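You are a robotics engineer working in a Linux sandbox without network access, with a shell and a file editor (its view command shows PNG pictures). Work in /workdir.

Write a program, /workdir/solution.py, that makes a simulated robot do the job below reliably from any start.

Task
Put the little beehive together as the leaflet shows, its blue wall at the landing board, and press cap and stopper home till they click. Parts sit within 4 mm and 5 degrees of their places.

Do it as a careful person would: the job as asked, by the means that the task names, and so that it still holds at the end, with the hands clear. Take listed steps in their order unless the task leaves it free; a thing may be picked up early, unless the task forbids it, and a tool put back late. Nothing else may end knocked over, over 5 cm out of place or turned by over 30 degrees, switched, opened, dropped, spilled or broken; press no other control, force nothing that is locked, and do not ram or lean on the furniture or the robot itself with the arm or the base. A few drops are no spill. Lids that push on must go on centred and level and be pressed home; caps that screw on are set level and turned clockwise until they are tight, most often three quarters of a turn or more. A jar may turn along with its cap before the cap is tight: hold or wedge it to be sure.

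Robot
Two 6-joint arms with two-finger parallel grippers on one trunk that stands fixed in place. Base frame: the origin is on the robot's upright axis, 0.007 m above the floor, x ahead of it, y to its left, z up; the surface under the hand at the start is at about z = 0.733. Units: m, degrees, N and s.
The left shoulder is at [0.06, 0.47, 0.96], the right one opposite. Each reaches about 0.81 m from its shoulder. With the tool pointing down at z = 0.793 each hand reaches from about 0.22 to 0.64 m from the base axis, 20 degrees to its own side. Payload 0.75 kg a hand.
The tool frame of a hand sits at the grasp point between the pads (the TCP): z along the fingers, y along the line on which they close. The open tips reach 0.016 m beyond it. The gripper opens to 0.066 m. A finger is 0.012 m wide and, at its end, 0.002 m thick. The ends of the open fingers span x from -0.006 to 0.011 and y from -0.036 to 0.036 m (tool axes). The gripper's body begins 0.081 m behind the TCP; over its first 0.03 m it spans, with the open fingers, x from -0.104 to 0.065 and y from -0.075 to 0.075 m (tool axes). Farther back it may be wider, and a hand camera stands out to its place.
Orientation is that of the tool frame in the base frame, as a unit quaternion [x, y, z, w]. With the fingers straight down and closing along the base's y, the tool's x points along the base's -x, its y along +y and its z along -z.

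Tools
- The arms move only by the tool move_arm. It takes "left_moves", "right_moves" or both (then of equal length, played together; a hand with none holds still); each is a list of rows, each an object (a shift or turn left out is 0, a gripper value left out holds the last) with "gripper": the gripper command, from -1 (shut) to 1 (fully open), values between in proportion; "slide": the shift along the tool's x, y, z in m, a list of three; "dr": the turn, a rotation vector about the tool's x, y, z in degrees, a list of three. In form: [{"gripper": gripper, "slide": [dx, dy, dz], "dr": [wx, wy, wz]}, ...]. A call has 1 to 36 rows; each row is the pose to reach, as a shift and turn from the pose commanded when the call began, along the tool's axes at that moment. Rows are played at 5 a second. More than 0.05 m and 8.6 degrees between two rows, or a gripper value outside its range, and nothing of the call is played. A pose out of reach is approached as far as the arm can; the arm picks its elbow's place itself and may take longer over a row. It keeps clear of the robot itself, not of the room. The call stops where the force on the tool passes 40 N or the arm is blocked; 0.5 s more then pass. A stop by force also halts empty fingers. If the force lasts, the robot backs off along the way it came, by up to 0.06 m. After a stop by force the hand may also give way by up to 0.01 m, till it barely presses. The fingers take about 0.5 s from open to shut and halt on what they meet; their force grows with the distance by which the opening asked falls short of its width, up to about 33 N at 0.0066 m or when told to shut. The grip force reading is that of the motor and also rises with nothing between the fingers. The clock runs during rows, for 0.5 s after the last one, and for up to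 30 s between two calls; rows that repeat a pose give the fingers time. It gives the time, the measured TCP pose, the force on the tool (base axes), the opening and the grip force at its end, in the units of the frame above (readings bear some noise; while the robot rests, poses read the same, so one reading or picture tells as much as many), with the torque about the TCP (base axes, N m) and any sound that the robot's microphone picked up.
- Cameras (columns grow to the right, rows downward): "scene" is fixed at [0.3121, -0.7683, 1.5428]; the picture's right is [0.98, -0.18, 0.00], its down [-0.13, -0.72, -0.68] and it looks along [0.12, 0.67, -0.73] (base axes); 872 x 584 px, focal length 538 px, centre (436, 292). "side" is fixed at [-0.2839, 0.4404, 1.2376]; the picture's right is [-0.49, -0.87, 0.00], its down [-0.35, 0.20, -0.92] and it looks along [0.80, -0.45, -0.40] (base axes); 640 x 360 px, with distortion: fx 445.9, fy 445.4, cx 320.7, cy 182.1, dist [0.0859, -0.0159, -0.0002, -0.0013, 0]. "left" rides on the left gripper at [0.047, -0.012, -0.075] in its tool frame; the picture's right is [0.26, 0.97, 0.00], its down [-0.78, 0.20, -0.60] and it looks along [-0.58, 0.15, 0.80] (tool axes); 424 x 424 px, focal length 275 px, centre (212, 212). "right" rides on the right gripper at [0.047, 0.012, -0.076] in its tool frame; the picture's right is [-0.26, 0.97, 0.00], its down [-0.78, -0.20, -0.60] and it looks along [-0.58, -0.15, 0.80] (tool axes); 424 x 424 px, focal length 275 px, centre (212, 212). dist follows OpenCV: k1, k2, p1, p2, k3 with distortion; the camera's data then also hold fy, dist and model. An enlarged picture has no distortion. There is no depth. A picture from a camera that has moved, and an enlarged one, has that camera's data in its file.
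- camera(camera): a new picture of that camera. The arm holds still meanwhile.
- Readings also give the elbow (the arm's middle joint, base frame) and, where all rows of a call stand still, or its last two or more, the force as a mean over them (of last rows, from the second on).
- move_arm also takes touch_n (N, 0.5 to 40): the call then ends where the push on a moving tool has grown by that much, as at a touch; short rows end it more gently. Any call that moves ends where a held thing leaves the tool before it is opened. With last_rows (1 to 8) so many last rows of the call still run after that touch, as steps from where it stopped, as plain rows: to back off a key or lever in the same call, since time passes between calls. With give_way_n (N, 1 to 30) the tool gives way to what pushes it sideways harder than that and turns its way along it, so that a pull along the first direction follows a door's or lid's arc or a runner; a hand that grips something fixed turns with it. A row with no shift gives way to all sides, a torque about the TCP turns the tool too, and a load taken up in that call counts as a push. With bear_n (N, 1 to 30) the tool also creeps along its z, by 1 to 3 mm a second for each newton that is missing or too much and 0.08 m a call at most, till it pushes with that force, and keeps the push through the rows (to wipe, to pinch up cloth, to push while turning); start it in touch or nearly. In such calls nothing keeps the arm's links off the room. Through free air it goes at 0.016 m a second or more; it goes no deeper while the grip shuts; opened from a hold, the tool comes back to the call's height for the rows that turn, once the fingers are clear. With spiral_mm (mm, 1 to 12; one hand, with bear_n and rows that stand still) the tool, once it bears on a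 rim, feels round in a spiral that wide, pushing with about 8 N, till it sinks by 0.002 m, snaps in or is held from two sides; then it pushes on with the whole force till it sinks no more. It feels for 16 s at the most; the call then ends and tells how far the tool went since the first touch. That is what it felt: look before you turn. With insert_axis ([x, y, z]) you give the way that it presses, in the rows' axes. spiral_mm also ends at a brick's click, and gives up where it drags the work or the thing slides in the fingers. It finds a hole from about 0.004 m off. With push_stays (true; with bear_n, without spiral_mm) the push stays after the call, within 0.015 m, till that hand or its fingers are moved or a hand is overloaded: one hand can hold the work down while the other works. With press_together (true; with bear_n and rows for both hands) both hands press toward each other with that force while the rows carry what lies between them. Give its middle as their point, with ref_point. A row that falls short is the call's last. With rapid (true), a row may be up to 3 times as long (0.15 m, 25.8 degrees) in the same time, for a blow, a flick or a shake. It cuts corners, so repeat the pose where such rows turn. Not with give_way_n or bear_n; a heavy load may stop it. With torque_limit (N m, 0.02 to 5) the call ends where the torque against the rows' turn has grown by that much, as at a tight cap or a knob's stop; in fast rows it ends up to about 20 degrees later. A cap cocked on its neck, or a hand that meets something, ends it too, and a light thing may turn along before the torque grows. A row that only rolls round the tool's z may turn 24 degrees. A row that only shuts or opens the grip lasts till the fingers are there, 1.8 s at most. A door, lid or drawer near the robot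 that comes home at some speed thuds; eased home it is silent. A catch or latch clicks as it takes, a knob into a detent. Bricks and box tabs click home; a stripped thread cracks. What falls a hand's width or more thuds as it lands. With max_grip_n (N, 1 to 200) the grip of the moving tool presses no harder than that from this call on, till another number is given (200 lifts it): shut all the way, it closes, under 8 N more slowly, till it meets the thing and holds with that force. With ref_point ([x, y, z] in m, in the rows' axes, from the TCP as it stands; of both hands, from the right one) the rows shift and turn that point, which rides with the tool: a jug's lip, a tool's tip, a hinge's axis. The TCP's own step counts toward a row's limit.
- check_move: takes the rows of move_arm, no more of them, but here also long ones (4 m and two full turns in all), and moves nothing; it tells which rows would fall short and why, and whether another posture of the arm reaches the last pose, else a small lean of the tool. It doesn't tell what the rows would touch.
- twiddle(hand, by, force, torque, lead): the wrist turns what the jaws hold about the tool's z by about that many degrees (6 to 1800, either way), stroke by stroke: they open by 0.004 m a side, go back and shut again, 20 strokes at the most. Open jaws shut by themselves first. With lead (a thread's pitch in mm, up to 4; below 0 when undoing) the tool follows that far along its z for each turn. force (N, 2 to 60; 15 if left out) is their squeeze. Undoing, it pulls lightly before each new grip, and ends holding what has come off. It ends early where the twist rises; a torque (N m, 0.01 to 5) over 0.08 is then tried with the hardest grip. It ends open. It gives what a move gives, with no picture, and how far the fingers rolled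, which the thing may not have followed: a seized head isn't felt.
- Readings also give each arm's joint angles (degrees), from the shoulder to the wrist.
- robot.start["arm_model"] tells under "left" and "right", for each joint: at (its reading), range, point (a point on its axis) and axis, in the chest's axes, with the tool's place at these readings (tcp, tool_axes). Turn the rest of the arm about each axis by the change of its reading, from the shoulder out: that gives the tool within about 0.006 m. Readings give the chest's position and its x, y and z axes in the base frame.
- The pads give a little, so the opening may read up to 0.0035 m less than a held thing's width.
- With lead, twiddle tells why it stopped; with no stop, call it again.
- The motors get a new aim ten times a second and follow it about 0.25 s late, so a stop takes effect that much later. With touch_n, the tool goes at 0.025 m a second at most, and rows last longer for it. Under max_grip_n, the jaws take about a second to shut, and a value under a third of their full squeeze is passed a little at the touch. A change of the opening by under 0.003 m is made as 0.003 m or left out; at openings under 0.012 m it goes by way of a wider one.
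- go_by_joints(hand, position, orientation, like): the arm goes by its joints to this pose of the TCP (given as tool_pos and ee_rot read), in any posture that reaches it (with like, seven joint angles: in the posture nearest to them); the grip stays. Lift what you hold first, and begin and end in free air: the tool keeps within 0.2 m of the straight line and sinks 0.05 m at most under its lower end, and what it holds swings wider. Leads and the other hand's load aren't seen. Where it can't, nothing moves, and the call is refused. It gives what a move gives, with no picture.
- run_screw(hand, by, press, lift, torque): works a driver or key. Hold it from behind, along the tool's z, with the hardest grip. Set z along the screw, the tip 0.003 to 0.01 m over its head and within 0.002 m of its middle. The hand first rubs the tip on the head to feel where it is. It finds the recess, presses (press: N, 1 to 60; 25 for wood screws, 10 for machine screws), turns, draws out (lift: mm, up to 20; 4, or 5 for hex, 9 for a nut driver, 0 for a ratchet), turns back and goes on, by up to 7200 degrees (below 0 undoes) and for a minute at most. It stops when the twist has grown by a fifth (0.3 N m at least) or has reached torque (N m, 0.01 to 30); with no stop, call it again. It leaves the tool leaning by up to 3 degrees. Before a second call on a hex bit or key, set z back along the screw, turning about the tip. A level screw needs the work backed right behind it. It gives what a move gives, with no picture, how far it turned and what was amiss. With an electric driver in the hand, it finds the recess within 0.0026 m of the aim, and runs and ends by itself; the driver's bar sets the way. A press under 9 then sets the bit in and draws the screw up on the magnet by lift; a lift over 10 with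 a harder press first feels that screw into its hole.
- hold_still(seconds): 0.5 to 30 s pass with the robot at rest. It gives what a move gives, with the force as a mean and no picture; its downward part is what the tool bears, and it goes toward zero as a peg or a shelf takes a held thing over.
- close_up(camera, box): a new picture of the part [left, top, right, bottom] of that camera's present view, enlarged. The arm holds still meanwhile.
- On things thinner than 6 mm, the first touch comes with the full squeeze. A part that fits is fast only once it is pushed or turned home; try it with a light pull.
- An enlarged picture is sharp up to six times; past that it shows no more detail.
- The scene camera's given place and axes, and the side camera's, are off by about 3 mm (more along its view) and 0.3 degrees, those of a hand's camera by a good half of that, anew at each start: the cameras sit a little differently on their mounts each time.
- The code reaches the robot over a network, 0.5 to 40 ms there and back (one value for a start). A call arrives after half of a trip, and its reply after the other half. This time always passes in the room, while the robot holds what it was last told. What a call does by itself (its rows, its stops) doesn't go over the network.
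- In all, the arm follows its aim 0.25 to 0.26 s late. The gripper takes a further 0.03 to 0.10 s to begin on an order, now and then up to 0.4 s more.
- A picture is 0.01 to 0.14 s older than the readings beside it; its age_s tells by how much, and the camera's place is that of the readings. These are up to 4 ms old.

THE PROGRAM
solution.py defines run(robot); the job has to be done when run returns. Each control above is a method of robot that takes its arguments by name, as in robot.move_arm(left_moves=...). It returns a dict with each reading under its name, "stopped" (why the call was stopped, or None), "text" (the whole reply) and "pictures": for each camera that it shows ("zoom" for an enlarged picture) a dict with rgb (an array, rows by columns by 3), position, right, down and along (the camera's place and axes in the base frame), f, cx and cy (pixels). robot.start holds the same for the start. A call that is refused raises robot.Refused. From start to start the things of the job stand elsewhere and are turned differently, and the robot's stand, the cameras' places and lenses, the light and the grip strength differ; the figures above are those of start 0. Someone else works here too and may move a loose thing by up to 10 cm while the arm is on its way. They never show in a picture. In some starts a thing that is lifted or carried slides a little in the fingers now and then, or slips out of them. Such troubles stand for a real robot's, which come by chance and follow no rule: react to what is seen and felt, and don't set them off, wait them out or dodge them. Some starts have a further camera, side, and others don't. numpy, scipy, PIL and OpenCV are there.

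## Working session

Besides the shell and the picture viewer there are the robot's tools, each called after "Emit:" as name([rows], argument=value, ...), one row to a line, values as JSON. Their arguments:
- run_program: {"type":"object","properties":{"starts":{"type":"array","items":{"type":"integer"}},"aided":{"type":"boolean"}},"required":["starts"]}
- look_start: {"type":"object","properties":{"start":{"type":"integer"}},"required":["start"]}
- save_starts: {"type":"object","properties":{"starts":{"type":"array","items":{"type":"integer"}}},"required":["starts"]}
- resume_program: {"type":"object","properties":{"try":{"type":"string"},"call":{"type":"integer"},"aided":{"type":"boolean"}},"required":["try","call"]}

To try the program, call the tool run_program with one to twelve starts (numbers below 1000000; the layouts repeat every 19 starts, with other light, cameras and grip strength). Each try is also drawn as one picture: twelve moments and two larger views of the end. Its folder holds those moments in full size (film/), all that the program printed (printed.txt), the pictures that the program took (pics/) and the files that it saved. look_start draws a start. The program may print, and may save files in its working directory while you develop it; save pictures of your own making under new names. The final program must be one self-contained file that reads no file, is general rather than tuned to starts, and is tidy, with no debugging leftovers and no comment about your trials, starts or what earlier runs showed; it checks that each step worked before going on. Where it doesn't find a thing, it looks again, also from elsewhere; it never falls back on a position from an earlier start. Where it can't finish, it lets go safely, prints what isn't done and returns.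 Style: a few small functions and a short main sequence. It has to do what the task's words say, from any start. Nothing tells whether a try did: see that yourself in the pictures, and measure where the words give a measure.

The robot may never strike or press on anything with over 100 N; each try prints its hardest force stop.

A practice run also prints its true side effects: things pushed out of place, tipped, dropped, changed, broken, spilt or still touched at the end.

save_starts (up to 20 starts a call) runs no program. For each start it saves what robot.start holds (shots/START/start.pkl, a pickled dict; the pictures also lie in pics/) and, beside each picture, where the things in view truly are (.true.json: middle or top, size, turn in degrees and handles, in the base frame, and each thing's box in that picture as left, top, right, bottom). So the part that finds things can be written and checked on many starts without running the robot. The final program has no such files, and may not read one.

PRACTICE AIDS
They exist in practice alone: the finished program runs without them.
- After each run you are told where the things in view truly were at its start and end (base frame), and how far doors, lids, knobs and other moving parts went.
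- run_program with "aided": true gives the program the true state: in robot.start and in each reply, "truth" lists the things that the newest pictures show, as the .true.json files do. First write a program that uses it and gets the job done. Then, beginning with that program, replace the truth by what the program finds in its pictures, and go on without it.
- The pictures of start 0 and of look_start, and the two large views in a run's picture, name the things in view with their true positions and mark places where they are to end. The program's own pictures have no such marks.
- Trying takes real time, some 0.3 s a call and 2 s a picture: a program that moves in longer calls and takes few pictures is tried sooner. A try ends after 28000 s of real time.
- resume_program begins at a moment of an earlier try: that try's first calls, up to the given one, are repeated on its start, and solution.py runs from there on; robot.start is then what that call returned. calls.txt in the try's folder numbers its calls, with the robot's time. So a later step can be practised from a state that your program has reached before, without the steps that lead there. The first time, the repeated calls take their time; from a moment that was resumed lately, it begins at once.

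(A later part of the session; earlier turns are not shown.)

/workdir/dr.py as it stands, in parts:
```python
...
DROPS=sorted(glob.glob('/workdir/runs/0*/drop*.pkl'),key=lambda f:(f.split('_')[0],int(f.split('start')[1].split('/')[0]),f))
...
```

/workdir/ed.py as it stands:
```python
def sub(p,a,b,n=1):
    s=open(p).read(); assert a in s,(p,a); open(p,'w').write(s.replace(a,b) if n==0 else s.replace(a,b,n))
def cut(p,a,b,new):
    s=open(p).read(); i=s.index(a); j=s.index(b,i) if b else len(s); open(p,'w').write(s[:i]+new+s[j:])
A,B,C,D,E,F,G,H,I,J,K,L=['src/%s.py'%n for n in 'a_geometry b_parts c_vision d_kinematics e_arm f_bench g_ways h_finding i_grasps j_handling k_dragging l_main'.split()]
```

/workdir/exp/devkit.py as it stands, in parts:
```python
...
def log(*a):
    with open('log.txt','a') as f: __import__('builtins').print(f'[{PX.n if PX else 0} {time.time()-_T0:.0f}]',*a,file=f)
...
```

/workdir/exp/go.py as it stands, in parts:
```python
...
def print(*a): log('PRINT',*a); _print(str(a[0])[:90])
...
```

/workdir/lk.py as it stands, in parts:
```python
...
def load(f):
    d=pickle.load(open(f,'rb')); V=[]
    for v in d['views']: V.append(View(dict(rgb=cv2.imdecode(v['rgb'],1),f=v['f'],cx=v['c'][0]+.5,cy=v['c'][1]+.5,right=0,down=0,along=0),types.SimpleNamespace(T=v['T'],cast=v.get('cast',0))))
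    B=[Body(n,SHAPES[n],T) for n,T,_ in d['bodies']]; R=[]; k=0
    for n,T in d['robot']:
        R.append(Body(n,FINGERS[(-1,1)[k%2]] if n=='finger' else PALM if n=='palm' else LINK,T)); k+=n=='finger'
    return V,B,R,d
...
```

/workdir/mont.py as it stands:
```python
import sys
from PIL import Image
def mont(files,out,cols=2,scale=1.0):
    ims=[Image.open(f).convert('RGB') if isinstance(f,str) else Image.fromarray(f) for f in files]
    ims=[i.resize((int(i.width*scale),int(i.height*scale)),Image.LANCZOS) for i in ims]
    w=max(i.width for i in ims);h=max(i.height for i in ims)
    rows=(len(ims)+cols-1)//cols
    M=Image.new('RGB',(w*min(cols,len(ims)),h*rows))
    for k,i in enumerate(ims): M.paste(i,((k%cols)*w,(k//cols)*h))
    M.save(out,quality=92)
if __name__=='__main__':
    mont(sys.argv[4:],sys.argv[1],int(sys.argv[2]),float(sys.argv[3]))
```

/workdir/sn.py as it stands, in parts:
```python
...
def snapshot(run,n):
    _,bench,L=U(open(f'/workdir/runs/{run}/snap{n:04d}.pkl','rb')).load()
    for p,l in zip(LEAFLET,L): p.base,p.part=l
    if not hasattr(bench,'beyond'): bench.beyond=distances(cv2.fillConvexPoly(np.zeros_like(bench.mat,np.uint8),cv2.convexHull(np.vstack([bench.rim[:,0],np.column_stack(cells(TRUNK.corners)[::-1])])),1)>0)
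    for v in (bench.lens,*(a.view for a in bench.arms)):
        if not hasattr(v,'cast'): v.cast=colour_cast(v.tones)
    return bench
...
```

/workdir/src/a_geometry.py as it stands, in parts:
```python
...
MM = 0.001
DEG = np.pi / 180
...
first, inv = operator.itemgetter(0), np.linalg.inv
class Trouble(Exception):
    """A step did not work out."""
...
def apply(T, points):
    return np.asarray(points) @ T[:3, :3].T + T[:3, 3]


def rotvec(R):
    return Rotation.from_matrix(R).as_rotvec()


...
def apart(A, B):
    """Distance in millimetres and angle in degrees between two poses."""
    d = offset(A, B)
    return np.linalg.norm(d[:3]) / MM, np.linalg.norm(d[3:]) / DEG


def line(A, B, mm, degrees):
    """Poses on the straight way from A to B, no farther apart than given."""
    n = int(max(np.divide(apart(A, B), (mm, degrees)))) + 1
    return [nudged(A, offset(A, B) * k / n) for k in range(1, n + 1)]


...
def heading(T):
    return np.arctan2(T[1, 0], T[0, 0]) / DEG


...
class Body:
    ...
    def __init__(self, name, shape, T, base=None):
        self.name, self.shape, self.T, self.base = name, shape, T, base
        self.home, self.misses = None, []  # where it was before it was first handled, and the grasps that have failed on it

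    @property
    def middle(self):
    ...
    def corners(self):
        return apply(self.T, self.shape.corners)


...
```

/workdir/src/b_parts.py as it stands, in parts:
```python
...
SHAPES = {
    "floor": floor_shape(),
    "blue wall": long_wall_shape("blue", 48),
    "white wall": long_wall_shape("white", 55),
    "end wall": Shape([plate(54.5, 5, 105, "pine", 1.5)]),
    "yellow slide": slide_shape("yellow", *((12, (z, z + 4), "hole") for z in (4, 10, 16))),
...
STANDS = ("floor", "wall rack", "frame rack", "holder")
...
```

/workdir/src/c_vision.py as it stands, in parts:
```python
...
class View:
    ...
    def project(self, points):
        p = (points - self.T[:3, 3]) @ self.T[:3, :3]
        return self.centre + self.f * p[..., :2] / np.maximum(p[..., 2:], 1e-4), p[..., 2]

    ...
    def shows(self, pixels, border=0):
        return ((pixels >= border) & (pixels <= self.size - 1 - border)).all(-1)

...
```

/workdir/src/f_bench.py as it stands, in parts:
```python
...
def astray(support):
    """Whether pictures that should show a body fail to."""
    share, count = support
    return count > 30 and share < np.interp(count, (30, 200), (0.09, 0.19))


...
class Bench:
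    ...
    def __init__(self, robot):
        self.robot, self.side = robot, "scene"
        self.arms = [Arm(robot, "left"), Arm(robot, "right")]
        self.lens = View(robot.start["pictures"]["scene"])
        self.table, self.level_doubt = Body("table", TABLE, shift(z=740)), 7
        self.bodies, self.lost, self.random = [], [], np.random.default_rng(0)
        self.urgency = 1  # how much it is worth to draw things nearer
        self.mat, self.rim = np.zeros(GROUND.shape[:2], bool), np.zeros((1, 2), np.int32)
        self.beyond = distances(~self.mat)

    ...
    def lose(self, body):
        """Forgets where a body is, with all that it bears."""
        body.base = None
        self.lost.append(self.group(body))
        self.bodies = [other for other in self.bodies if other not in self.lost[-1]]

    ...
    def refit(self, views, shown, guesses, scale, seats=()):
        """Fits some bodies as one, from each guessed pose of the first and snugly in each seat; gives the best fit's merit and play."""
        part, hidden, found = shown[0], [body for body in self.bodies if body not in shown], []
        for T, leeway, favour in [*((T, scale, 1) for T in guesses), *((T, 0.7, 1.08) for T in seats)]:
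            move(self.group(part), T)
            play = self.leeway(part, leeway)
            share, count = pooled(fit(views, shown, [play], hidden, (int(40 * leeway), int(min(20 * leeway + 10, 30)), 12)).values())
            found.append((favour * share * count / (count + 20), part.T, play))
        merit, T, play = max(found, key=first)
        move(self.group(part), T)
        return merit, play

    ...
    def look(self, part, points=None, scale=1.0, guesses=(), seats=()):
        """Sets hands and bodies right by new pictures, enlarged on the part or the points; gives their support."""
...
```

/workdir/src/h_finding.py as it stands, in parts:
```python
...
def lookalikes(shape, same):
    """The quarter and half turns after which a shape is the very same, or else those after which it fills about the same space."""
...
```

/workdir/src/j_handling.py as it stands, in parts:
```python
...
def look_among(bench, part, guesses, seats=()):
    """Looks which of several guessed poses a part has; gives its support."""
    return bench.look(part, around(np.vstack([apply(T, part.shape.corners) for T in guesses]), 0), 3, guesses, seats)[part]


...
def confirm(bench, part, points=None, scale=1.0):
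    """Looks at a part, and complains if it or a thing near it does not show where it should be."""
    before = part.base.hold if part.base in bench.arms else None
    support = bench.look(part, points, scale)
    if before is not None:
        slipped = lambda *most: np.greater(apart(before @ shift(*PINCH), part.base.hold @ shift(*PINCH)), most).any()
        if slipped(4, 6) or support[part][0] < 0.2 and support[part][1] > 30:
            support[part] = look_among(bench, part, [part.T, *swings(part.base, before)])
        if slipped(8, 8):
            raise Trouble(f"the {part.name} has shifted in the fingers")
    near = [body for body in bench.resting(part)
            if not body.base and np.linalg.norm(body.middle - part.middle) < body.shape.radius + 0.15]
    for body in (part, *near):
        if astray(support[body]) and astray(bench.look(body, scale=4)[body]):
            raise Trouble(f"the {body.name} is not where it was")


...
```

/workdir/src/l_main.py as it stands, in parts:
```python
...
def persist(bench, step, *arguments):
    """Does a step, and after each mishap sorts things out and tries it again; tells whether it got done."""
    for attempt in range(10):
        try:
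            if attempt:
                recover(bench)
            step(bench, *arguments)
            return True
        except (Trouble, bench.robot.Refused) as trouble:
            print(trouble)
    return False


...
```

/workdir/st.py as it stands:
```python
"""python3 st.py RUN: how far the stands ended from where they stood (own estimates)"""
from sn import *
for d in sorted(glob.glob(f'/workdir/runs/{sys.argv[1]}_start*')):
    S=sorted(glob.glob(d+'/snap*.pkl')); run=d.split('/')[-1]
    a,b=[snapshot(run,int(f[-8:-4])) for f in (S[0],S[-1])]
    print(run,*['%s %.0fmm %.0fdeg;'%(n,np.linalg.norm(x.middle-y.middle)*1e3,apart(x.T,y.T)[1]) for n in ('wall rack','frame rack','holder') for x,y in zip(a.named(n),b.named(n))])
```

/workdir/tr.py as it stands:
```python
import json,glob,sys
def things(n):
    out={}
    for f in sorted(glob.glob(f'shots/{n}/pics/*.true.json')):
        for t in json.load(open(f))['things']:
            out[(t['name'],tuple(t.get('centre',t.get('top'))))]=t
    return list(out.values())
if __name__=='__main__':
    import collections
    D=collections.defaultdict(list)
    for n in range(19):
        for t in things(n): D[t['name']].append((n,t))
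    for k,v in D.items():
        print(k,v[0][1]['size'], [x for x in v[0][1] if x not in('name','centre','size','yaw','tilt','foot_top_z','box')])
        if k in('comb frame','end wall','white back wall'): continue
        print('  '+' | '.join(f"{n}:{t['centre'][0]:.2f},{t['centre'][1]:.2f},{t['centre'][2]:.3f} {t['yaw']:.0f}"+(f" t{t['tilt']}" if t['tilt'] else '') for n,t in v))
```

View /workdir/v/a.jpg

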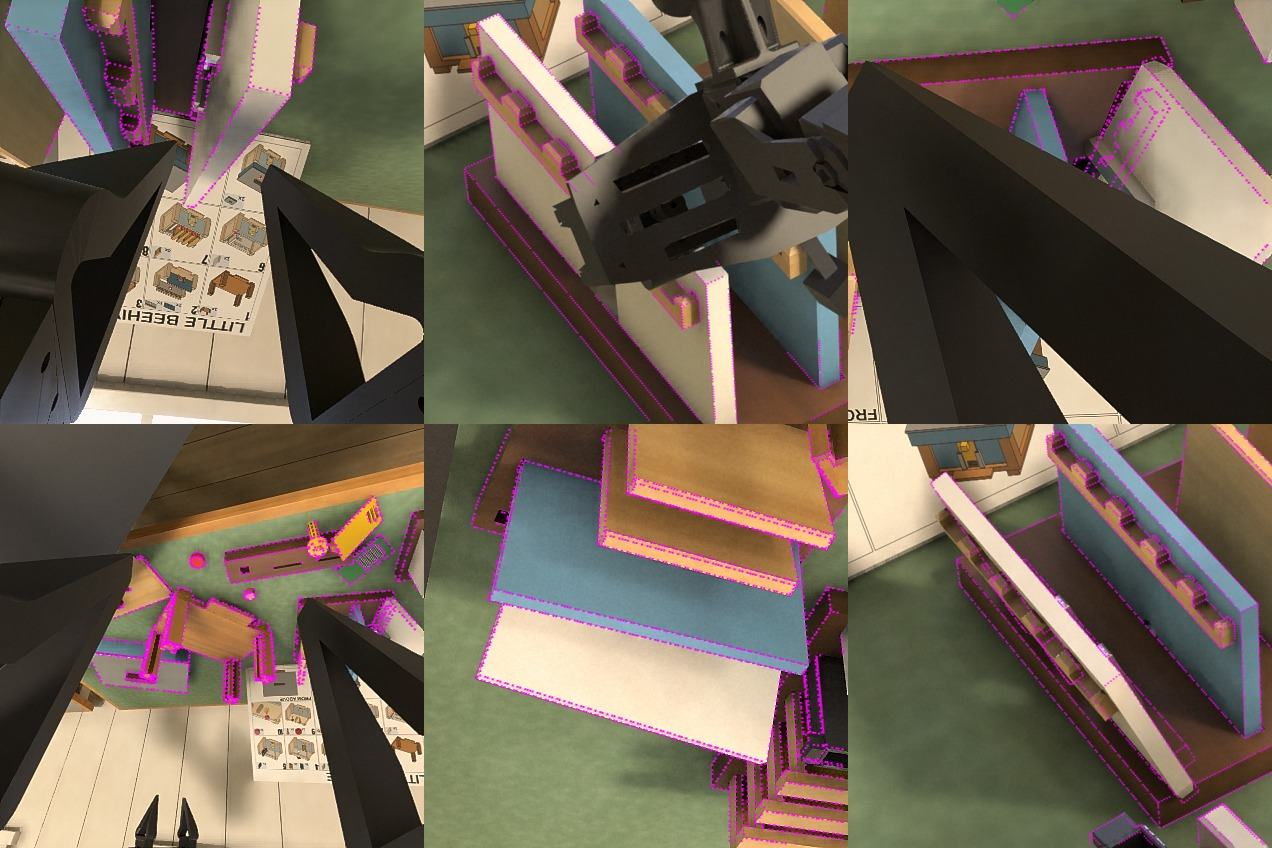

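```bash
cd /workdir && export OMP_NUM_THREADS=1 OPENBLAS_NUM_THREADS=1; cat lk.py | head -30; sed -n 20,80p dr.py; cat > /tmp/e.py <<'E'
from sn import *
for n in (282,294,303,311,319,328,334,342,349):
    d=pickle.load(open(f'/workdir/runs/046_start170/look{n:04d}.pkl','rb'))
    print(n,len(d['views']),[(nm,round(heading(T)),round(np.arccos(T[2,2])/DEG),(T[:3,3]*1e3).round()) for nm,T,_ in d['bodies'] if nm in('white wall','wall rack')])
E
PYTHONPATH=$PYTHONPATH:/workdir python3 /tmp/e.py; ls runs/046_start170/pics | wc -l;  ls runs/046_start170/pics | sed -n '1,6p'; ls runs/046_start170/pics | tail -4
```

```text
"""python3 lk.py RUNDIR [call numbers...] : overlays of looks"""
from dev import *
import os,types
def load(f):
    d=pickle.load(open(f,'rb')); V=[]
    for v in d['views']: V.append(View(dict(rgb=cv2.imdecode(v['rgb'],1),f=v['f'],cx=v['c'][0]+.5,cy=v['c'][1]+.5,right=0,down=0,along=0),types.SimpleNamespace(T=v['T'],cast=v.get('cast',0))))
    B=[Body(n,SHAPES[n],T) for n,T,_ in d['bodies']]; R=[]; k=0
    for n,T in d['robot']:
        R.append(Body(n,FINGERS[(-1,1)[k%2]] if n=='finger' else PALM if n=='palm' else LINK,T)); k+=n=='finger'
    return V,B,R,d
if __name__=='__main__':
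    ims=[]
    for a in sys.argv[2:]:
        n,_,which=a.partition(':')
        V,B,R,d=load(f'{glob.glob("runs/"+sys.argv[1])[0]}/look{int(n):04d}.pkl')
        for k,v in enumerate(V):
            if which and str(k) not in which: continue
            im=overlay(v,B,R,spacing=4)
            if im.shape[1]>500: im=cv2.resize(im[:,144:728],(424,424),interpolation=cv2.INTER_AREA)
            ims.append(im)
    if os.path.exists('v/a.jpg'): os.remove('v/a.jpg')
    mont(ims,'v/a.jpg',3 if len(ims)>4 else 2,float(os.environ.get('K',1)))
    def persistent_load(s,k): return ROB if k=='robot' else G[k[6:]] if k.startswith('class ') else {**SHAPES,'TABLE':TABLE}[k]
ROB=Rob()
def load(i):
    f=DROPS[i]; bench=U(open(f.replace('drop','snap'),'rb')).load()[1]; return bench,pickle.load(open(f,'rb'))
def goto(bench,d):
    for a,e in zip(bench.arms,d['errors']): a.errors=e.copy(); a.note(d['reading'])
    ROB.load(d); return {'scene':bench,'left':bench.arms[0],'right':bench.arms[1]}[d['side']]
if __name__=='__main__':
    ims=[]
    for i in range(len(DROPS)):
        bench,D=load(i); im=cv2.resize(dec(D[2]['tiles'][0])['rgb'],(250,250),interpolation=cv2.INTER_AREA); cv2.putText(im,'%d s%s %s'%(i,DROPS[i].split('start')[1].split('/')[0],bench.lost[-1][0].name),(3,14),0,.5,(255,255,0),1); ims.append(im)
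    mont(ims,'v/a.jpg',8,1)
282 3 [('wall rack', -41, 0, array([662.,  -0., 736.])), ('white wall', -41, 0, array([695.,  38., 742.]))]
294 4 [('wall rack', -41, 0, array([662.,   0., 736.]))]
303 1 [('wall rack', -41, 0, array([662.,   0., 736.])), ('white wall', 142, 88, array([956.,  -3., 746.]))]
311 1 [('wall rack', -41, 0, array([662.,   0., 736.]))]
319 1 [('wall rack', -41, 0, array([662.,   0., 736.]))]
328 1 [('wall rack', -41, 0, array([662.,   0., 736.]))]
334 1 [('wall rack', -41, 0, array([662.,   0., 736.])), ('white wall', -42, 19, array([677.,  52., 755.]))]
342 1 [('wall rack', -41, 0, array([662.,   0., 736.])), ('white wall', -42, 19, array([677.,  51., 754.]))]
349 4 [('wall rack', -41, 0, array([662.,   0., 737.])), ('white wall', -42, 161, array([705.,  72., 852.]))]
1256
000_left.json
000_left.png
000_right.json
000_right.png
000_scene.json
000_scene.png
896_zoom.json
896_zoom.png
897_zoom.json
897_zoom.png
```

```bash
cd /workdir && cat src/c_vision.py
```

```text
# ---------------------------------------------------------------- pictures

def tones(rgb):
    """Brightness and two hue coordinates, on a logarithmic scale."""
    r, g, b = np.moveaxis(np.log(np.asarray(rgb, np.float32) + 10), -1, 0)
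    return np.stack([(r + g + b) / 3, r - g, b - g], -1)


def colour_cast(tone):
    """By how much light and camera have shifted the hues of a picture, as the mat shows."""
    thinned, cast = tone[::6, ::6].reshape(-1, 3), np.zeros(3, np.float32)
    for _ in range(6):
        weight = likeness(thinned - cast, 0) ** 2
        cast[1:] += weight @ (thinned - cast - HUES[0, :3])[:, 1:] / (weight.sum() + 30)
    return cast


class View:
    """A picture, with the robot's limbs as they were; an earlier view by that camera, its lens, gives its pose and colour cast."""

    def __init__(self, picture, lens=None, limbs=()):
        self.rgb, self.f = np.asarray(picture["rgb"]), picture["f"]
        axes = np.array([picture[k] for k in ("right", "down", "along")]).T
        self.T = lens.T if lens else pose(picture["position"], Rotation.from_matrix(axes).as_matrix())
        self.centre = np.array([picture["cx"], picture["cy"]]) - 0.5
        self.size = np.array(self.rgb.shape[1::-1])
        self.tones = tones(cv2.GaussianBlur(self.rgb.astype(np.float32), (0, 0), 0.8))
        self.cast = lens.cast if lens else colour_cast(self.tones)
        self.tones -= self.cast
        self.riders = [(limb.shape, inv(self.T) @ limb.T) for limb in limbs]

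    @property
    def limbs(self):
        return [Body("limb", shape, self.T @ T) for shape, T in self.riders]

    def project(self, points):
        p = (points - self.T[:3, 3]) @ self.T[:3, :3]
        return self.centre + self.f * p[..., :2] / np.maximum(p[..., 2:], 1e-4), p[..., 2]

    def rays(self, pixels):
        """Directions in the base frame, one metre long along the camera's axis."""
        p = (pixels - self.centre) / self.f
        return p @ self.T[:3, :2].T + self.T[:3, 2]

    def shows(self, pixels, border=0):
        return ((pixels >= border) & (pixels <= self.size - 1 - border)).all(-1)

    def sample(self, pixels):
        return cv2.remap(self.tones, pixels.astype(np.float32), None, cv2.INTER_LINEAR, borderMode=cv2.BORDER_REPLICATE)

    def paints(self, pixels):
        """For a grid of pixels, how well each paint fits compared with the best one, from 0 to 1."""
        thinned = self.tones[::6, ::6]
        weight = likeness(thinned, 0) ** 2 + 1e-3
        tone = self.sample(pixels) - [np.average(thinned[..., 0], weights=weight), 0, 0]
        miss = (((tone[..., None, :] - HUES[:, :3]) / HUES[:, 3:]) ** 2).sum(-1)
        return np.exp(-0.5 * (miss - np.minimum(miss.min(-1, keepdims=True), 6))).astype(np.float32)


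def trace(view, pixels, bodies):
    """What each pixel should show: depth, index of the body, paint and surface normal."""
    n = len(pixels)
    depth, owner, paint, normal = np.full(n, 9.0), np.full(n, -1), np.zeros(n, int), np.zeros((n, 3))
    rays = view.rays(pixels)
    lines = unit(rays)
    for index, body in enumerate([*bodies, *view.limbs]):
        away = body.middle - view.T[:3, 3]
        near = np.nonzero(away @ away - (lines @ away) ** 2 < body.shape.radius ** 2)[0]
        if not len(near):
            continue
        eye, local = apply(inv(body.T), view.T[:3, 3]), (rays[near] @ body.T[:3, :3]).T
        for solid in body.shape.solids:
            slope = solid.planes[:, :3] @ local + 1e-12
            t = -(solid.planes[:, :3] @ eye + solid.planes[:, 3])[:, None] / slope
            entries = np.where(slope < 0, t, -9.0)
            entry = entries.max(0)
            hit = (entry < np.where(slope > 0, t, 9.0).min(0)) & (entry > 0.01) & (entry < depth[near])
            if hit.any():
                at = near[hit]
                depth[at], owner[at], paint[at] = entry[hit], index, PAINTS.index(solid.paint)
                normal[at] = solid.planes[entries[:, hit].argmax(0), :3] @ body.T[:3, :3].T
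    return depth, owner, paint, normal


def facing_edges(view, body, spacing):
    """Points and tangents on the body's creases and outlines, about so many pixels apart."""
    e = body.shape.edges
    sight = unit(apply(inv(body.T), view.T[:3, 3]) - e[:, :3])
    a, b = (sight * e[:, 6:9]).sum(1), (sight * e[:, 9:12]).sum(1)
    crease = (np.minimum(a, b) > 0.1) & ((e[:, 6:9] * e[:, 9:12]).sum(1) < 0.8)
    points = apply(body.T, e[:, :3])
    pixels, depth = view.project(points)
    length = e[:, 12] * view.f / np.maximum(depth, 0.02) * np.linalg.norm(np.cross(sight, e[:, 3:6]), axis=1)
    keep = (crease | (a * b < 0)) & (depth > 0.02) & view.shows(pixels, 4) & (body.shape.rank < length / spacing)
    return points[keep], e[keep, 3:6] @ body.T[:3, :3].T


def visible_edges(view, bodies, others, spacing):
    """Edge points that nothing hides: point, pixel, normal, body index and the paint on both sides."""
    found = [facing_edges(view, body, spacing) for body in bodies]
    points, tangents = np.vstack([f[0] for f in found]), np.vstack([f[1] for f in found])
    index = np.repeat(np.arange(len(bodies)), [len(f[0]) for f in found])
    pixels, depth = view.project(points)
    across = unit(view.project(points + 1e-4 * tangents)[0] - pixels) @ np.array([[0, 1], [-1, 0]])
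    beside = np.vstack([pixels + k * across for k in (-0.1, 0.1, -2.5, 2.5)])
    far, owner, paint, normal = [a.reshape(4, len(points), *a.shape[1:])
                                 for a in trace(view, beside, [*bodies, *others])]
    seen = (far[:2].max(0) > depth - 0.7 * MM) & (owner[:2] == index).any(0)
    differ = ((paint[2] != paint[3]) | ((normal[2] * normal[3]).sum(1) < 0.9)
              | (np.abs(far[0] - far[1]) > 8 * MM))
    keep = seen & differ & (paint != PAINTS.index("robot")).all(0) & (owner[2:] == index).any(0)
    return points[keep], pixels[keep], across[keep], index[keep], paint[2:, keep], (owner[2:] == index)[:, keep]


def likeness(tone, paint):
    """How well colours agree with a paint, from 0 to 1."""
    return np.exp(-0.5 * (((tone[..., 1:] - HUES[paint, 1:3]) / HUES[paint, 4:]) ** 2).sum(-1))


def edge_peaks(view, pixels, across, paint, own, reach, count=5):
    """The likeliest edges along each normal, as offsets in pixels and weights."""
    steps = np.arange(-reach - 3, reach + 4)
    line = pixels[:, None] + steps[:, None] * across[:, None]
    along = across[:, None, ::-1] * [1, -1]
    profile = sum(view.sample(line + k * along) for k in (-3, -1.5, 0, 1.5, 3)) / 5
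    slope = np.linalg.norm((profile[:, 2:] - profile[:, :-2]) * np.float32([1, 1.5, 1]), axis=2)
    before, here, after = slope[:, 1:-3], slope[:, 2:-2], slope[:, 3:-1]
    weight = here ** 2 / (here ** 2 + 0.05 ** 2) * (0.6 + 0.4 * here / (here + 0.2))
    weight *= (here >= before) & (here > after)
    for side, tone in enumerate((profile[:, :-6], profile[:, 6:])):
        least = np.where(own[side], 0.05, 0.4)[:, None]
        weight *= least + (1 - least) * np.sqrt(likeness(tone, paint[side][:, None]))
    place = steps[3:-3] + np.clip(0.5 * (after - before) / (np.abs(2 * here - before - after) + 1e-6), -0.5, 0.5)
    best = np.argsort(-weight, axis=1)[:, :count]
    return np.take_along_axis(place, best, 1), np.take_along_axis(weight, best, 1)


# ---------------------------------------------------------------- fitting solids to pictures

def spread(mm, degrees, frame=None):
    """Independent shifts and turns along the axes of a frame, as the columns of a matrix."""
    sizes = np.r_[np.broadcast_to(mm, 3) * MM, np.broadcast_to(degrees, 3) * DEG]
    return (np.kron(np.eye(2), np.eye(3) if frame is None else frame[:3, :3]) * sizes)[:, sizes > 0]


class Play:
    """How far a group of bodies and views may together lie from where they are thought to be."""

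    def __init__(self, members, basis, pivot=None):
        self.members, self.basis = members, basis
        self.pivot = members[0].T[:3, 3].copy() if pivot is None else pivot
        self.amount, self.doubt = np.zeros(basis.shape[1]), basis @ basis.T

    def set(self, amount):
        M = motion(self.basis @ amount, self.pivot) @ inv(motion(self.basis @ self.amount, self.pivot))
        self.amount = amount
        for member in self.members:
            member.T = M @ member.T


def edge_evidence(view, bodies, plays, others, limit, spacing):
    """For each visible edge point: how the plays move it, the edges found near it and its blur."""
    points, pixels, across, index, paint, own = visible_edges(view, bodies, others, spacing)
    scale = view.f / view.project(points)[1]
    lean = ((pixels - view.centre) * across).sum(1) / view.f
    gain = (across @ view.T[:3, :2].T - np.outer(lean, view.T[:3, 2])) * scale[:, None]
    columns = []
    for play in plays:
        sign = np.array([b in play.members for b in bodies], float)[index] - (view in play.members)
        columns.append(np.c_[gain, np.cross(points - play.pivot, gain)] @ play.basis * sign[:, None])
    J = np.hstack(columns)
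    if not len(J):
        return J, np.zeros((0, 5)), np.zeros((0, 5)), scale, scale, index
    reach = int(np.clip(2.5 * np.percentile(np.linalg.norm(J, axis=1), 85), 4, limit))
    place, weight = edge_peaks(view, pixels, across, paint, own, reach)
    return J, place, weight, np.hypot(0.6, 0.25 * MM * scale), np.full(len(J), reach), index


def best_amounts(J, place, weight, blur, reach, current, draws):
    """Searches the plays' amounts that lay the edge points on found edges."""
    n, trust = J.shape[1], min(0.3, 60 / len(J))
    J, place, weight = J.astype(np.float32), place.astype(np.float32), weight.astype(np.float32)

    def pull(steps, width):
        miss = ((steps.astype(np.float32) @ J.T)[:, None] - place.T) / width.astype(np.float32)
        return weight.T * np.exp(-0.5 * np.minimum(miss * miss, 40))

    def merit(steps, width):
        return trust * np.log(0.1 + pull(steps, width).max(1)).sum(1) - 0.5 * ((current + steps) ** 2).sum(1)

    steps = np.zeros((1, n))
    if draws:
        size = min(1.0, np.median(reach / (np.linalg.norm(J, axis=1) + 1e-6)) / 2)
        trials = np.random.default_rng(0).normal(size=(draws, n)) * size
        steps = np.vstack([steps, trials[np.argsort(-merit(trials, np.maximum(blur, reach / 7)))[:draws // 16]]])
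    for part in (5, 7, 10, 14, 20, 30, 60, 60):
        width = np.maximum(blur, reach / part)
        share = pull(steps, width)
        share /= (share.sum(1, keepdims=True) + 0.1) * np.float32(width ** 2 / trust)
        stiffness = (J.T * share.sum(1)[:, None]) @ J + np.eye(n)
        steps = np.linalg.solve(stiffness, ((share * place.T).sum(1) @ J - current)[..., None])[..., 0]
    k = np.argmax(merit(steps, 1.5 * blur))
    return current + steps[k], inv(stiffness[k]), pull(steps[k:k + 1], 1.5 * blur)[0].max(0)


def fit(views, bodies, plays, others=(), limits=(36, 12, 5), spacing=7):
    """Moves the plays till the bodies' edges lie on those in the views.

    Gives, for each body, the share of its edge points that the pictures bear out, and their number.
    """
    support = {body: (0.0, 0) for body in bodies}
    for limit in limits:
        found = [edge_evidence(view, bodies, plays, others, limit, spacing) for view in views]
        *evidence, index = [np.concatenate(column) for column in zip(*found)]
        if len(index) < 8:
            break
        current = np.concatenate([play.amount for play in plays])
        amounts, doubt, borne = best_amounts(*evidence, current, 6 * limit if limit > 8 else 0)
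        for play in plays:
            n = len(play.amount)
            play.set(amounts[:n])
            play.doubt = play.basis @ doubt[:n, :n] @ play.basis.T
            amounts, doubt = amounts[n:], doubt[n:, n:]
        support = {b: (borne[index == k].sum() / max((index == k).sum(), 1), (index == k).sum())
                   for k, b in enumerate(bodies)}
    return support
```

```bash
cd /workdir && grep -l "from dr import" *.py; for f in $(grep -l "from dr import" t*.py); do echo "== $f"; head -c 1500 $f; done; ls v/*.pkl | head -60
```

```text
sn.py
t17.py
== t17.py
"""tumbled() on the drop data"""
from dr import *
def truth_of(bench,D,name):
    TT=[t for d in D for t in d['truth'] or []]; fl=[t for t in TT if t['name']=='hive roof'][0]; g=bench.named('roof')[0].middle-fl['centre']
    c=[(np.array(t['centre'])+g,t['tilt']) for t in TT if NAMES[t['name']]==name]
    return max(c,key=lambda x:min([np.linalg.norm(x[0]-b.middle) for b in bench.named(name)],default=0)) if c else (np.zeros(3),0)
tilt=lambda T:np.arccos(np.clip(T[2,2],-1,1))/DEG
if __name__=='__main__':
  for i in map(int,sys.argv[1:]):
    bench,D=load(i); b=bench.lost[-1][0]; V=[bench.shoot(goto(bench,d)) for d in D]; c,tl=truth_of(bench,D,b.name)
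    t=time.time(); P=tumbled(bench,V,b)
    print(i,b.name,'%.1fs'%(time.time()-t),'tilt',tl,[(int(np.linalg.norm(apply(T,b.shape.middle)-c)/MM),int(tilt(T))) for T in P])
v/drop0.pkl
v/drop1.pkl
v/drop10.pkl
v/drop11.pkl
v/drop12.pkl
v/drop13.pkl
v/drop14.pkl
v/drop15.pkl
v/drop16.pkl
v/drop17.pkl
v/drop18.pkl
v/drop19.pkl
v/drop2.pkl
v/drop20.pkl
v/drop21.pkl
v/drop22.pkl
v/drop23.pkl
v/drop24.pkl
v/drop25.pkl
v/drop26.pkl
v/drop27.pkl
v/drop28.pkl
v/drop29.pkl
v/drop3.pkl
v/drop30.pkl
v/drop4.pkl
v/drop5.pkl
v/drop6.pkl
v/drop7.pkl
v/drop8.pkl
v/drop9.pkl
v/floors.pkl
v/fr.pkl
v/hands.pkl
v/hues.pkl
v/it_f.pkl
v/it_w.pkl
v/lay.pkl
v/sv0.pkl
v/sv1.pkl
v/sv10.pkl
v/sv11.pkl
v/sv12.pkl
v/sv13.pkl
v/sv14.pkl
v/sv15.pkl
v/sv16.pkl
v/sv17.pkl
v/sv18.pkl
v/sv2.pkl
v/sv3.pkl
v/sv4.pkl
v/sv5.pkl
v/sv6.pkl
v/sv7.pkl
v/sv8.pkl
v/sv9.pkl
```

```bash
cd /workdir && export OMP_NUM_THREADS=1 OPENBLAS_NUM_THREADS=1; grep -l "v/drop" *.py; cat t18.py | head -30; cat > /tmp/e.py <<'E'
from dr import *
from t17 import truth_of
for i in range(len(DROPS)):
    bench,D=load(i); b=bench.lost[-1][0]
    try: r=pickle.load(open(f'v/drop{i}.pkl','rb'))
    except Exception as e: print(i,e); continue
    print(i,b.name,type(r),len(r) if hasattr(r,'__len__') else '', 'height %.0f'%((b.corners[:,2].min()-bench.table.T[2,3])*1e3))
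    break
print(r if not isinstance(r,(list,tuple)) else [type(x) for x in r])
E
PYTHONPATH=$PYTHONPATH:/workdir python3 /tmp/e.py
```

```text
t18.py
"""whole search on the drop data"""
from t17 import *
prev=[]
for i in map(int,sys.argv[1:]):
    bench,D=load(i); b=bench.lost[-1][0]; bench.bodies+=[p for f,p in prev if f==DROPS[i].split('/')[-2]]; c,tl=truth_of(bench,D,b.name); t=time.time(); S=Search(bench,[b],True); M=[]
    for d in D:
        o=goto(bench,d); done=S.go_on(o,bench.shoot(o)); M.append(int(100*S.merit)); sc=[s for m,s,T in getattr(S,'dbg',[]) if np.allclose(T,b.T)]; M[-1]='%d/%d'%(M[-1],100*sc[0]) if sc else str(M[-1])
        if done: break
    print(i,b.name,'%.0fs'%(time.time()-t),*M,done,'slot' if b.base else '','err',int(np.linalg.norm(b.middle-c)/MM),'tilt',int(tilt(b.T)),tl,'pick %.1f'%least_pick_cost(bench,b),flush=True)
    if os.getenv('V'): print([(int(100*m),int(100*s),int(np.linalg.norm(apply(T,b.shape.middle)-c)/MM),int(tilt(T))) for m,s,T in S.dbg])
    if S.merit>LIKELY: prev.append((DROPS[i].split('/')[-2],b))
    pickle.dump((b.T,b.base and b.base.name,S.merit),open(f'v/drop{i}.pkl','wb'))
    Z=S.pictures_of([b],o); im=overlay(Z[-1],[b],bench.bodies) if Z else np.zeros((9,9,3),np.uint8); h,w=im.shape[:2]
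    im=cv2.resize(im[:,(w-h)//2:(w+h)//2],(250,250),interpolation=cv2.INTER_AREA); cv2.putText(im,'%d %s'%(i,b.name),(3,14),0,.5,(255,255,0),1); Image.fromarray(im).save('v/d%02d.png'%i)
0 blue wall <class 'tuple'> 3 height 49
[<class 'numpy.ndarray'>, <class 'str'>, <class 'numpy.float64'>]
```

```bash
cd /workdir && export OMP_NUM_THREADS=1 OPENBLAS_NUM_THREADS=1; cat > /tmp/e.py <<'E'
from dr import *
for i in range(len(DROPS)):
    bench,D=load(i); b=bench.lost[-1][0]
    T,base,merit=pickle.load(open(f'v/drop{i}.pkl','rb'))
    ang=min(apart(T@M,b.T)[1] for M in lookalikes(b.shape,True))
    print(i,b.name,'r %.0f height %.0f angle %.0f dist %.0f merit %.2f'%(b.shape.radius*1e3,(b.corners[:,2].min()-bench.table.T[2,3])*1e3,ang,np.linalg.norm((apply(T,b.shape.middle)-b.middle)[:2])*1e3,merit),base)
E
PYTHONPATH=$PYTHONPATH:/workdir python3 /tmp/e.py
```

```text
0 blue wall r 107 height 49 angle 3 dist 3 merit 0.58 wall rack
1 frame r 71 height 50 angle 58 dist 3 merit 0.19 None
2 crown board r 111 height 199 angle 41 dist 41 merit 0.43 None
3 white wall r 107 height 46 angle 7 dist 9 merit 0.32 wall rack
4 frame r 71 height 88 angle 88 dist 185 merit 0.36 None
5 stopper r 20 height 193 angle 57 dist 241 merit 0.16 None
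6 end wall r 76 height 68 angle 1 dist 2 merit 0.33 wall rack
7 slab r 55 height 45 angle 39 dist 25 merit 0.29 None
8 cage r 40 height 160 angle 67 dist 36 merit 0.42 None
9 end wall r 76 height 64 angle 8 dist 11 merit 0.55 wall rack
10 frame r 71 height 61 angle 64 dist 38 merit 0.27 None
11 crown board r 111 height 172 angle 179 dist 67 merit 0.39 None
12 blue wall r 107 height 43 angle 28 dist 34 merit 0.33 None
13 feeder r 72 height 56 angle 38 dist 14 merit 0.44 None
14 green slide r 46 height 203 angle 135 dist 89 merit 0.39 None
15 white wall r 107 height 33 angle 16 dist 13 merit 0.28 wall rack
16 slab r 55 height 49 angle 13 dist 10 merit 0.36 None
17 cap r 17 height 212 angle 150 dist 114 merit 0.24 None
18 end wall r 76 height 26 angle 21 dist 20 merit 0.23 None
19 feeder r 72 height 31 angle 176 dist 35 merit 0.08 None
20 white wall r 107 height 30 angle 98 dist 48 merit 0.28 None
21 frame r 71 height 96 angle 2 dist 37 merit 0.00 None
22 green slide r 46 height 196 angle 54 dist 61 merit 0.30 None
23 end wall r 76 height 78 angle 35 dist 26 merit 0.25 None
24 feeder r 72 height 139 angle 108 dist 108 merit 0.26 None
25 cap r 17 height 220 angle 132 dist 132 merit 0.14 None
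26 blue wall r 107 height 119 angle 63 dist 32 merit 0.36 None
27 frame r 71 height 93 angle 23 dist 22 merit 0.26 None
28 cage r 40 height 155 angle 114 dist 52 merit 0.34 None
29 end wall r 76 height 130 angle 90 dist 64 merit 0.36 None
30 frame r 71 height 122 angle 85 dist 61 merit 0.40 None
```

```bash
cd /workdir && export OMP_NUM_THREADS=1 OPENBLAS_NUM_THREADS=1; cat > /tmp/e.py <<'E'
from sn import *
import lk
bench=snapshot('046_start170',395)
for n in (349,353,358,374,378,397,401,405,412,421,424,433,453):
    V,B,R,d=lk.load(f'runs/046_start170/look{n:04d}.pkl')
    for v in V: v.riders=[(l.shape,inv(v.T)@l.T) for l in R]
    bench.bodies=B; p=B[d['part']]; T0=p.T; out=[]
    for M in [np.eye(4),*lookalikes(p.shape,False)]:
        m,_=bench.refit(V,[p],[T0@M],3); out.append('%.2f'%m)
    print(n,p.name,out)
print([(rotvec(M[:3,:3])/DEG).round() for M in lookalikes(p.shape,False)])
print({k:len(lookalikes(s,False)) for k,s in SHAPES.items()})
E
PYTHONPATH=$PYTHONPATH:/workdir python3 /tmp/e.py
```

```text
349 white wall ['0.27', '0.44', '0.19', '0.28']
353 white wall ['0.20', '0.40', '0.16', '0.30']
358 white wall ['0.24', '0.42', '0.21', '0.27']
374 white wall ['0.22', '0.41', '0.14', '0.23']
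378 white wall ['0.19', '0.49', '0.19', '0.31']
397 white wall ['0.23', '0.40', '0.15', '0.24']
401 white wall ['0.18', '0.40', '0.21', '0.24']
405 white wall ['0.33', '0.46', '0.37', '0.37']
412 white wall ['0.21', '0.37', '0.26', '0.20']
421 white wall ['0.14', '0.28', '0.21', '0.17']
424 white wall ['0.15', '0.30', '0.23', '0.17']
433 white wall ['0.17', '0.33', '0.27', '0.17']
453 white wall ['0.11', '0.33', '0.18', '0.22']
[array([180.,   0.,   0.]), array([  0., 180.,   0.]), array([  0.,   0., 180.])]
{'floor': 7, 'blue wall': 3, 'white wall': 3, 'end wall': 4, 'yellow slide': 3, 'green slide': 3, 'feeder': 2, 'slab': 4, 'frame': 2, 'crown board': 3, 'cage': 4, 'stopper': 4, 'cap': 4, 'roof': 2, 'wall rack': 7, 'holder': 3, 'frame rack': 0}
```

```bash
cd /workdir && export OMP_NUM_THREADS=1 OPENBLAS_NUM_THREADS=1; cat > /tmp/p.py <<'E'
from ed import *
sub(A,'''        self.home, self.misses = None, []  # where it was before it was first handled, and the grasps that have failed on it
''','''        self.home, self.misses = None, []  # where it was before it was first handled, and the grasps that have failed on it
        self.fallen = False
''')
sub(F,'''        body.base = None
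        self.lost.append''','''        body.base, body.fallen = None, body.name not in STANDS
        self.lost.append''')
sub(F,'''        part, hidden, found = shown[0], [body for body in self.bodies if body not in shown], []
''','''        part, was, hidden, found = shown[0], shown[0].T, [body for body in self.bodies if body not in shown], []
''')
sub(F,'''            found.append((favour * share * count / (count + 20), part.T, play))''',
'''            found.append((favour * share * count / (count + 20) - 0.08 * min(apart(T, was)[1] / 80, 1) ** 2, part.T, play))''')
sub(F,'''        self.urgency = 1  # how much it is worth to draw things nearer
''','''        self.urgency = 1  # how much it is worth to draw things nearer
        self.wary = True  # whether to stop for a thing that shows poorly
''')
sub(J,'''    support = bench.look(part, points, scale)
    if before is not None:
''','''    support = bench.look(part, points, scale)
    if part.fallen and scale > 1 and support[part][0] < 0.3 and support[part][1] > 100 and bench.wary:
        look_among(bench, part, [was := part.T, *(was @ M for M in lookalikes(part.shape, False))])
        if apart(was, part.T)[1] > 45:
            raise Trouble(f"the {part.name} is another way round")
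    if before is not None:
''')
sub(J,'''        if astray(support[body]) and astray(bench.look(body, scale=4)[body]):''','''        if astray(support[body]) and astray(bench.look(body, scale=4)[body]) and bench.wary:''')
sub(L,'''    for attempt in range(10):
        try:
''','''    for attempt in range(12):
        bench.wary = attempt < 8
        try:
''')
sub('sn.py','''    return bench
''','''    bench.wary=True
    for b in bench.bodies+sum(bench.lost,[]): b.fallen=getattr(b,'fallen',False)
    return bench
''')
E
PYTHONPATH=$PYTHONPATH:/workdir python3 /tmp/p.py; ./ev 046_start169 6 | head -40; ./ev 046_start165 3;  ./ev 046_start168 3; ./ev 046_start164 3; python3 st.py 046
```

```text
[712] look green slide 0.45/453 moved [-3.4 -0.9 -0.2 -0.7 2.5 -0.3] 4 views all 0.32
[712] down [ 1.2 0.5 48.3 -0.3 -0.1 -0. ] [-6.8 -5.3 28.3] 48.4
[713] settle right 0 calls miss 0.43 [-0.4 0.1 0.7 -0. -0.2 -0.1]
[718] look green slide 0.46/473 moved [-4.1 -1.1 0.3 -0.8 2.9 -0.5] 4 views all 0.33
[718] down [ 1.2 0.4 48. -0.5 -0. -0. ] [-10.7 -9. 35. ] 48.1
[719] settle right 0 calls miss 0.66 [ 0.1 0.6 -0. -0.1 0.1 -0.2]
[720] move_arm ['stopped in row 3 (right hand): the force on the tool passed its limit at 41 N (the readings are from after the stop); the commanded pose is now the measu
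[720] PRINT stopped in row 3 (right hand): the force on the tool passed its limit at 41 N (the readings are from after the stop); the commanded pose is now the measured o
[620] SEATED end wall [ 0.1 -0.2 0. ] [ 0.1 -0.1 0.2] False
[620] SNAP FILL 4 yellow slide call 620 clock 500.4
[622] look yellow slide 0.60/385 moved [ 0. 0.3 0.7 0.9 0.8 -0.5] 2 views all 0.55
[622] PRINT the yellow slide is out of reach
--
[1280] SNAP FILL 11 frame call 1280 clock 1081.3
[1281] look frame 0.08/169 moved [-0.2 -0.3 -0.3 -0.5 0.2 -0. ] 1 views all 0.07
[1282] look frame 0.07/170 moved [-0.1 -0. 0.2 0.6 0. -0. ] 1 views all 0.07
[1282] PRINT the frame is not where it was
[159] PINCH right cap lean 0 at [0. 0. 7.] z [ 0. 0. -1.] y [1. 0. 0.] 21.2 q [ 31.8 26.1 120.1 0. 33.8 32. ]
[165] look cap 0.53/216 moved [-0. 0.1 -0.1 0. 0. -0. ] right [-0.6 -0.1 -0. -0. 0. -0.1] 4 views all 0.43
[167] look roof 0.01/532 moved [ 0.4 -2.6 -0.1 0. 0. -0.1] 2 views all 0.36
[167] PRINT the roof is not where it was
[986] look frame rack 0.58/331 moved [ 0.3 0.5 -0. 0. 0. 0. ] right [-0.1 0.2 0.5 -0.2 0.1 -0. ] 3 views all 0.45
[988] look frame 0.47/576 moved [ -3.3 -13. -1.9 -9.5 2.4 0.1] 2 views all 0.54
[992] look frame 0.45/486 moved [-0.1 -0.1 0.1 0. 0. 0. ] 4 views all 0.49
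[992] PRINT the frame has shifted in the fingers
046_start164 wall rack 1mm 0deg; frame rack 3mm 0deg; holder 3mm 0deg;
046_start165 wall rack 1mm 0deg; frame rack 1mm 0deg; holder 2mm 0deg;
046_start166 wall rack 36mm 13deg; frame rack 0mm 0deg; holder 1mm 0deg;
046_start167 wall rack 1mm 0deg; frame rack 1mm 0deg; holder 2mm 0deg;
046_start168 wall rack 1mm 0deg; frame rack 1mm 0deg; holder 2mm 0deg;
046_start169 wall rack 1mm 0deg; frame rack 1mm 0deg; holder 4mm 0deg;
046_start170 wall rack 158mm 60deg; frame rack 3mm 0deg; holder 1mm 0deg;
```

```bash
cd /workdir && export OMP_NUM_THREADS=1 OPENBLAS_NUM_THREADS=1; awk '{n=substr($1,2)+0} n>=680&&n<=790' runs/046_start169/log.txt | grep -E "mouth|down|SET_IN|SEATED|PRINT" | sed 's/  */ /g; s/\(\.[0-9]\)[0-9]\{3,\}/\1/g' | cut -c1-150; echo; grep -h " down " runs/04[456]_*/log.txt | wc -l; for d in runs/04[0-6]_*; do awk -v d=$d '/ down /{n++; l=$0} /SEATED|PRINT/{if(n>1)print d,n,$3,$4,$5; n=0}' $d/log.txt; done | cut -c1-100 | awk '{print $2,$3,$4,$5}' | sed 's/\[.*//' | sort | uniq -c; python3 lk.py 046_start169 718:0123
```

```text
[690 682] SET_IN right green slide at [ 0. -11.5 68.8] z [ 0. 0.3 -1. ] y [-1. 0. -0.]
[707 698] mouth [ 0.9 1. 48.6 -0.1 -1.4 0.1] -6.3 [0. 0.]
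[712 702] down [ 1.2 0.5 48.3 -0.3 -0.1 -0. ] [-6.8 -5.3 28.3] 48.4
[718 707] down [ 1.2 0.4 48. -0.5 -0. -0. ] [-10.7 -9. 35. ] 48.1
[720 710] PRINT stopped in row 3 (right hand): the force on the tool passed its limit at 41 N (the readings are from after the stop); the commanded po
[733 724] SET_IN right green slide at [ -0.2 -10.4 66.3] z [-0. 0.4 -0.9] y [-1. -0. 0.]
[750 739] mouth [-0.2 -0.3 46.7 0.2 -1. 0.1] -8.2 [0. 0.]
[755 743] down [ 0.8 -0.4 32.3 0. -1.5 0.1] [0.3 0.3 3.1] 32.3
[764 749] SEATED green slide [ 0.2 -0. -0.2] [ 0. -0.4 -0. ] False

345
      1 2 PRINT stopped in
      3 2 SEATED end wall
      1 2 SEATED feeder 
      2 2 SEATED frame 
      1 2 SEATED green slide
      2 2 SEATED white wall
      1 2 SEATED yellow slide
      1 3 SEATED blue wall
      5 3 SEATED frame 
      1 4 SEATED frame 
```

View /workdir/v/a.jpg

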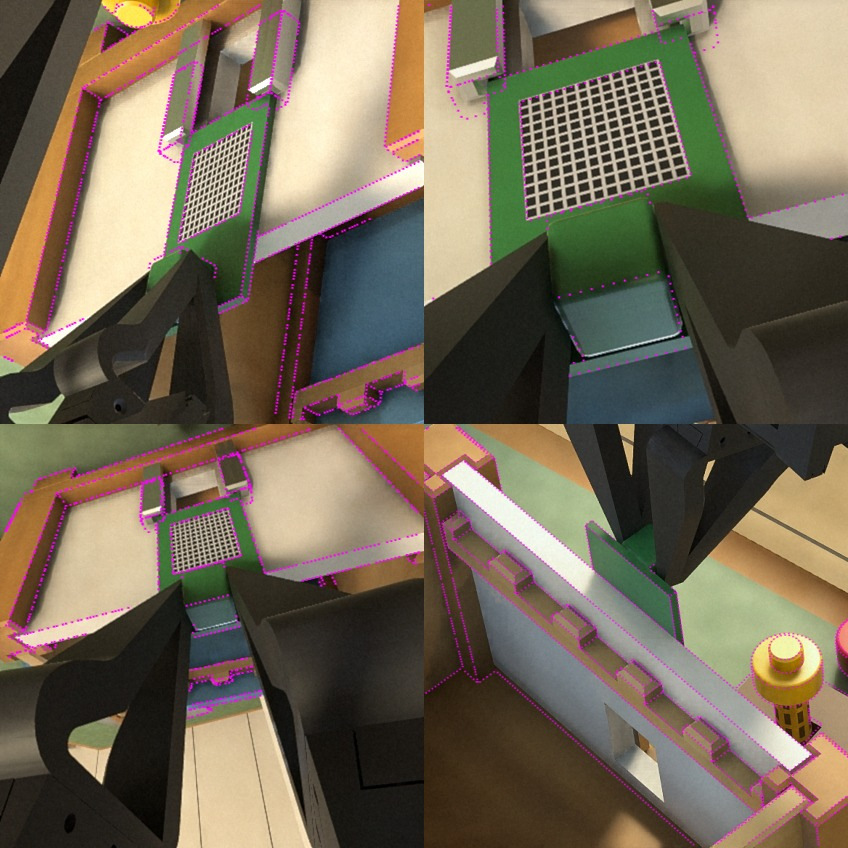

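```bash
cd /workdir && export OMP_NUM_THREADS=1 OPENBLAS_NUM_THREADS=1; for d in runs/0[34]*_*; do [ -f $d/log.txt ] && awk '/SET_IN/{g=($5=="green")?"G":($5=="yellow")?"Y":""} g!=""&&/ mouth | down /{s=$0; sub(/.*(mouth|down) \[ */,"",s); split(s,a," +"); printf "%s%s:%d ", g, ($3=="mouth"?"m":"d"), a[3]}' $d/log.txt; done | tr ' ' '\n' | sort | uniq -c | awk '{printf "%s×%s ",$2,$1}'; echo; grep -n "def rectify" -A12 dev.py; cat > /tmp/e.py <<'E'
from sn import *
import lk,re
ims=[]
for run in ('046_start169','046_start168','046_start166','046_start165'):
  L=open(f'runs/{run}/log.txt').read().split('\n')
  for nm,wall in (('green','white wall'),('yellow','blue wall')):
    i=[k for k,l in enumerate(L) if 'SET_IN' in l and nm in l][0]
    n=[int(l[1:].split()[0]) for l in L[i:] if '] look' in l][0]
    V,B,R,d=lk.load(f'runs/{run}/look{n:04d}.pkl'); w=[b for b in B if b.name==wall][0]
    best=max(V,key=lambda v:(v.shows(v.project(apply(w.T,np.array([(25,-13,48),(-25,-13,48)])*MM))[0]).all())*v.f*(apply(inv(w.T),v.T[:3,3])[1]<-0.02))
    X,Z=np.meshgrid(np.arange(-40,40,.25),np.arange(70,-10,-.25)); P=apply(w.T,np.stack([X,X*0-13,Z],-1).reshape(-1,3)*MM)
    im=cv2.remap(best.rgb,np.float32(best.project(P)[0]).reshape(320,320,2),None,cv2.INTER_LINEAR)
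    for z in (0,20,48,55): cv2.line(im,(0,(70-z)*4),(30,(70-z)*4),(255,0,255)); cv2.line(im,(290,(70-z)*4),(320,(70-z)*4),(255,0,255))
    ims.append(im)
mont(ims,'v/a.jpg',4,1)
E
PYTHONPATH=$PYTHONPATH:/workdir python3 /tmp/e.py
```

```text
Gd:30×2 Gd:31×5 Gd:32×7 Gd:33×14 Gd:34×6 Gd:35×9 Gd:36×5 Gd:37×2 Gd:40×1 Gd:41×1 Gd:48×3 Gm:42×1 Gm:43×1 Gm:44×1 Gm:45×8 Gm:46×10 Gm:47×8 Gm:48×15 Gm:49×6 Gm:50×2 Gm:51×2 Gm:52×1 Yd:23×2 Yd:24×4 Yd:25×14 Yd:26×14 Yd:27×8 Yd:28×6 Yd:29×3 Yd:30×3 Yd:31×1 Yd:32×1 Yd:38×1 Yd:39×1 Ym:37×2 Ym:38×4 Ym:39×19 Ym:40×14 Ym:41×11 Ym:42×4 Ym:43×3 Ym:46×1 Ym:47×5 Ym:48×7 Ym:49×4 
14:def rectify(view,T,axes,level,ur,vr,s=8,grid=5,gain=1.0):
15-    """plane picture: axes like 'xy' (u right, v up), third coordinate = level (mm)"""
16-    i,j=['xyz'.index(a) for a in axes];k=3-i-j
17-    u=np.arange(ur[0],ur[1],1/s);v=np.arange(vr[1],vr[0],-1/s)
18-    P=np.zeros((len(v),len(u),3));P[...,i]=u[None];P[...,j]=v[:,None];P[...,k]=level
19-    px=view.project(apply(T,P*MM))[0].astype(np.float32)
20-    im=cv2.remap(view.rgb,px,None,cv2.INTER_CUBIC); im=np.clip(im*gain,0,255).astype(np.uint8)
21-    for a in range(int(np.ceil(ur[0]/grid))*grid,int(ur[1]),grid):
22-        x=int(round((a-ur[0])*s))
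23-        for b in range(int(np.ceil(vr[0]/grid))*grid,int(vr[1]),grid):
24-            y=int(round((vr[1]-b)*s)); cv2.drawMarker(im,(x,y),(0,255,255),cv2.MARKER_CROSS,5 if a%(2*grid)==0 and b%(2*grid)==0 else 2)
25-            if b%(2*grid)==0: cv2.putText(im,str(b),(0,y+4),0,0.4,(255,255,255),1)
26-        if a%(2*grid)==0: cv2.putText(im,str(a),(x-9,10),0,0.4,(255,255,255),1)
```

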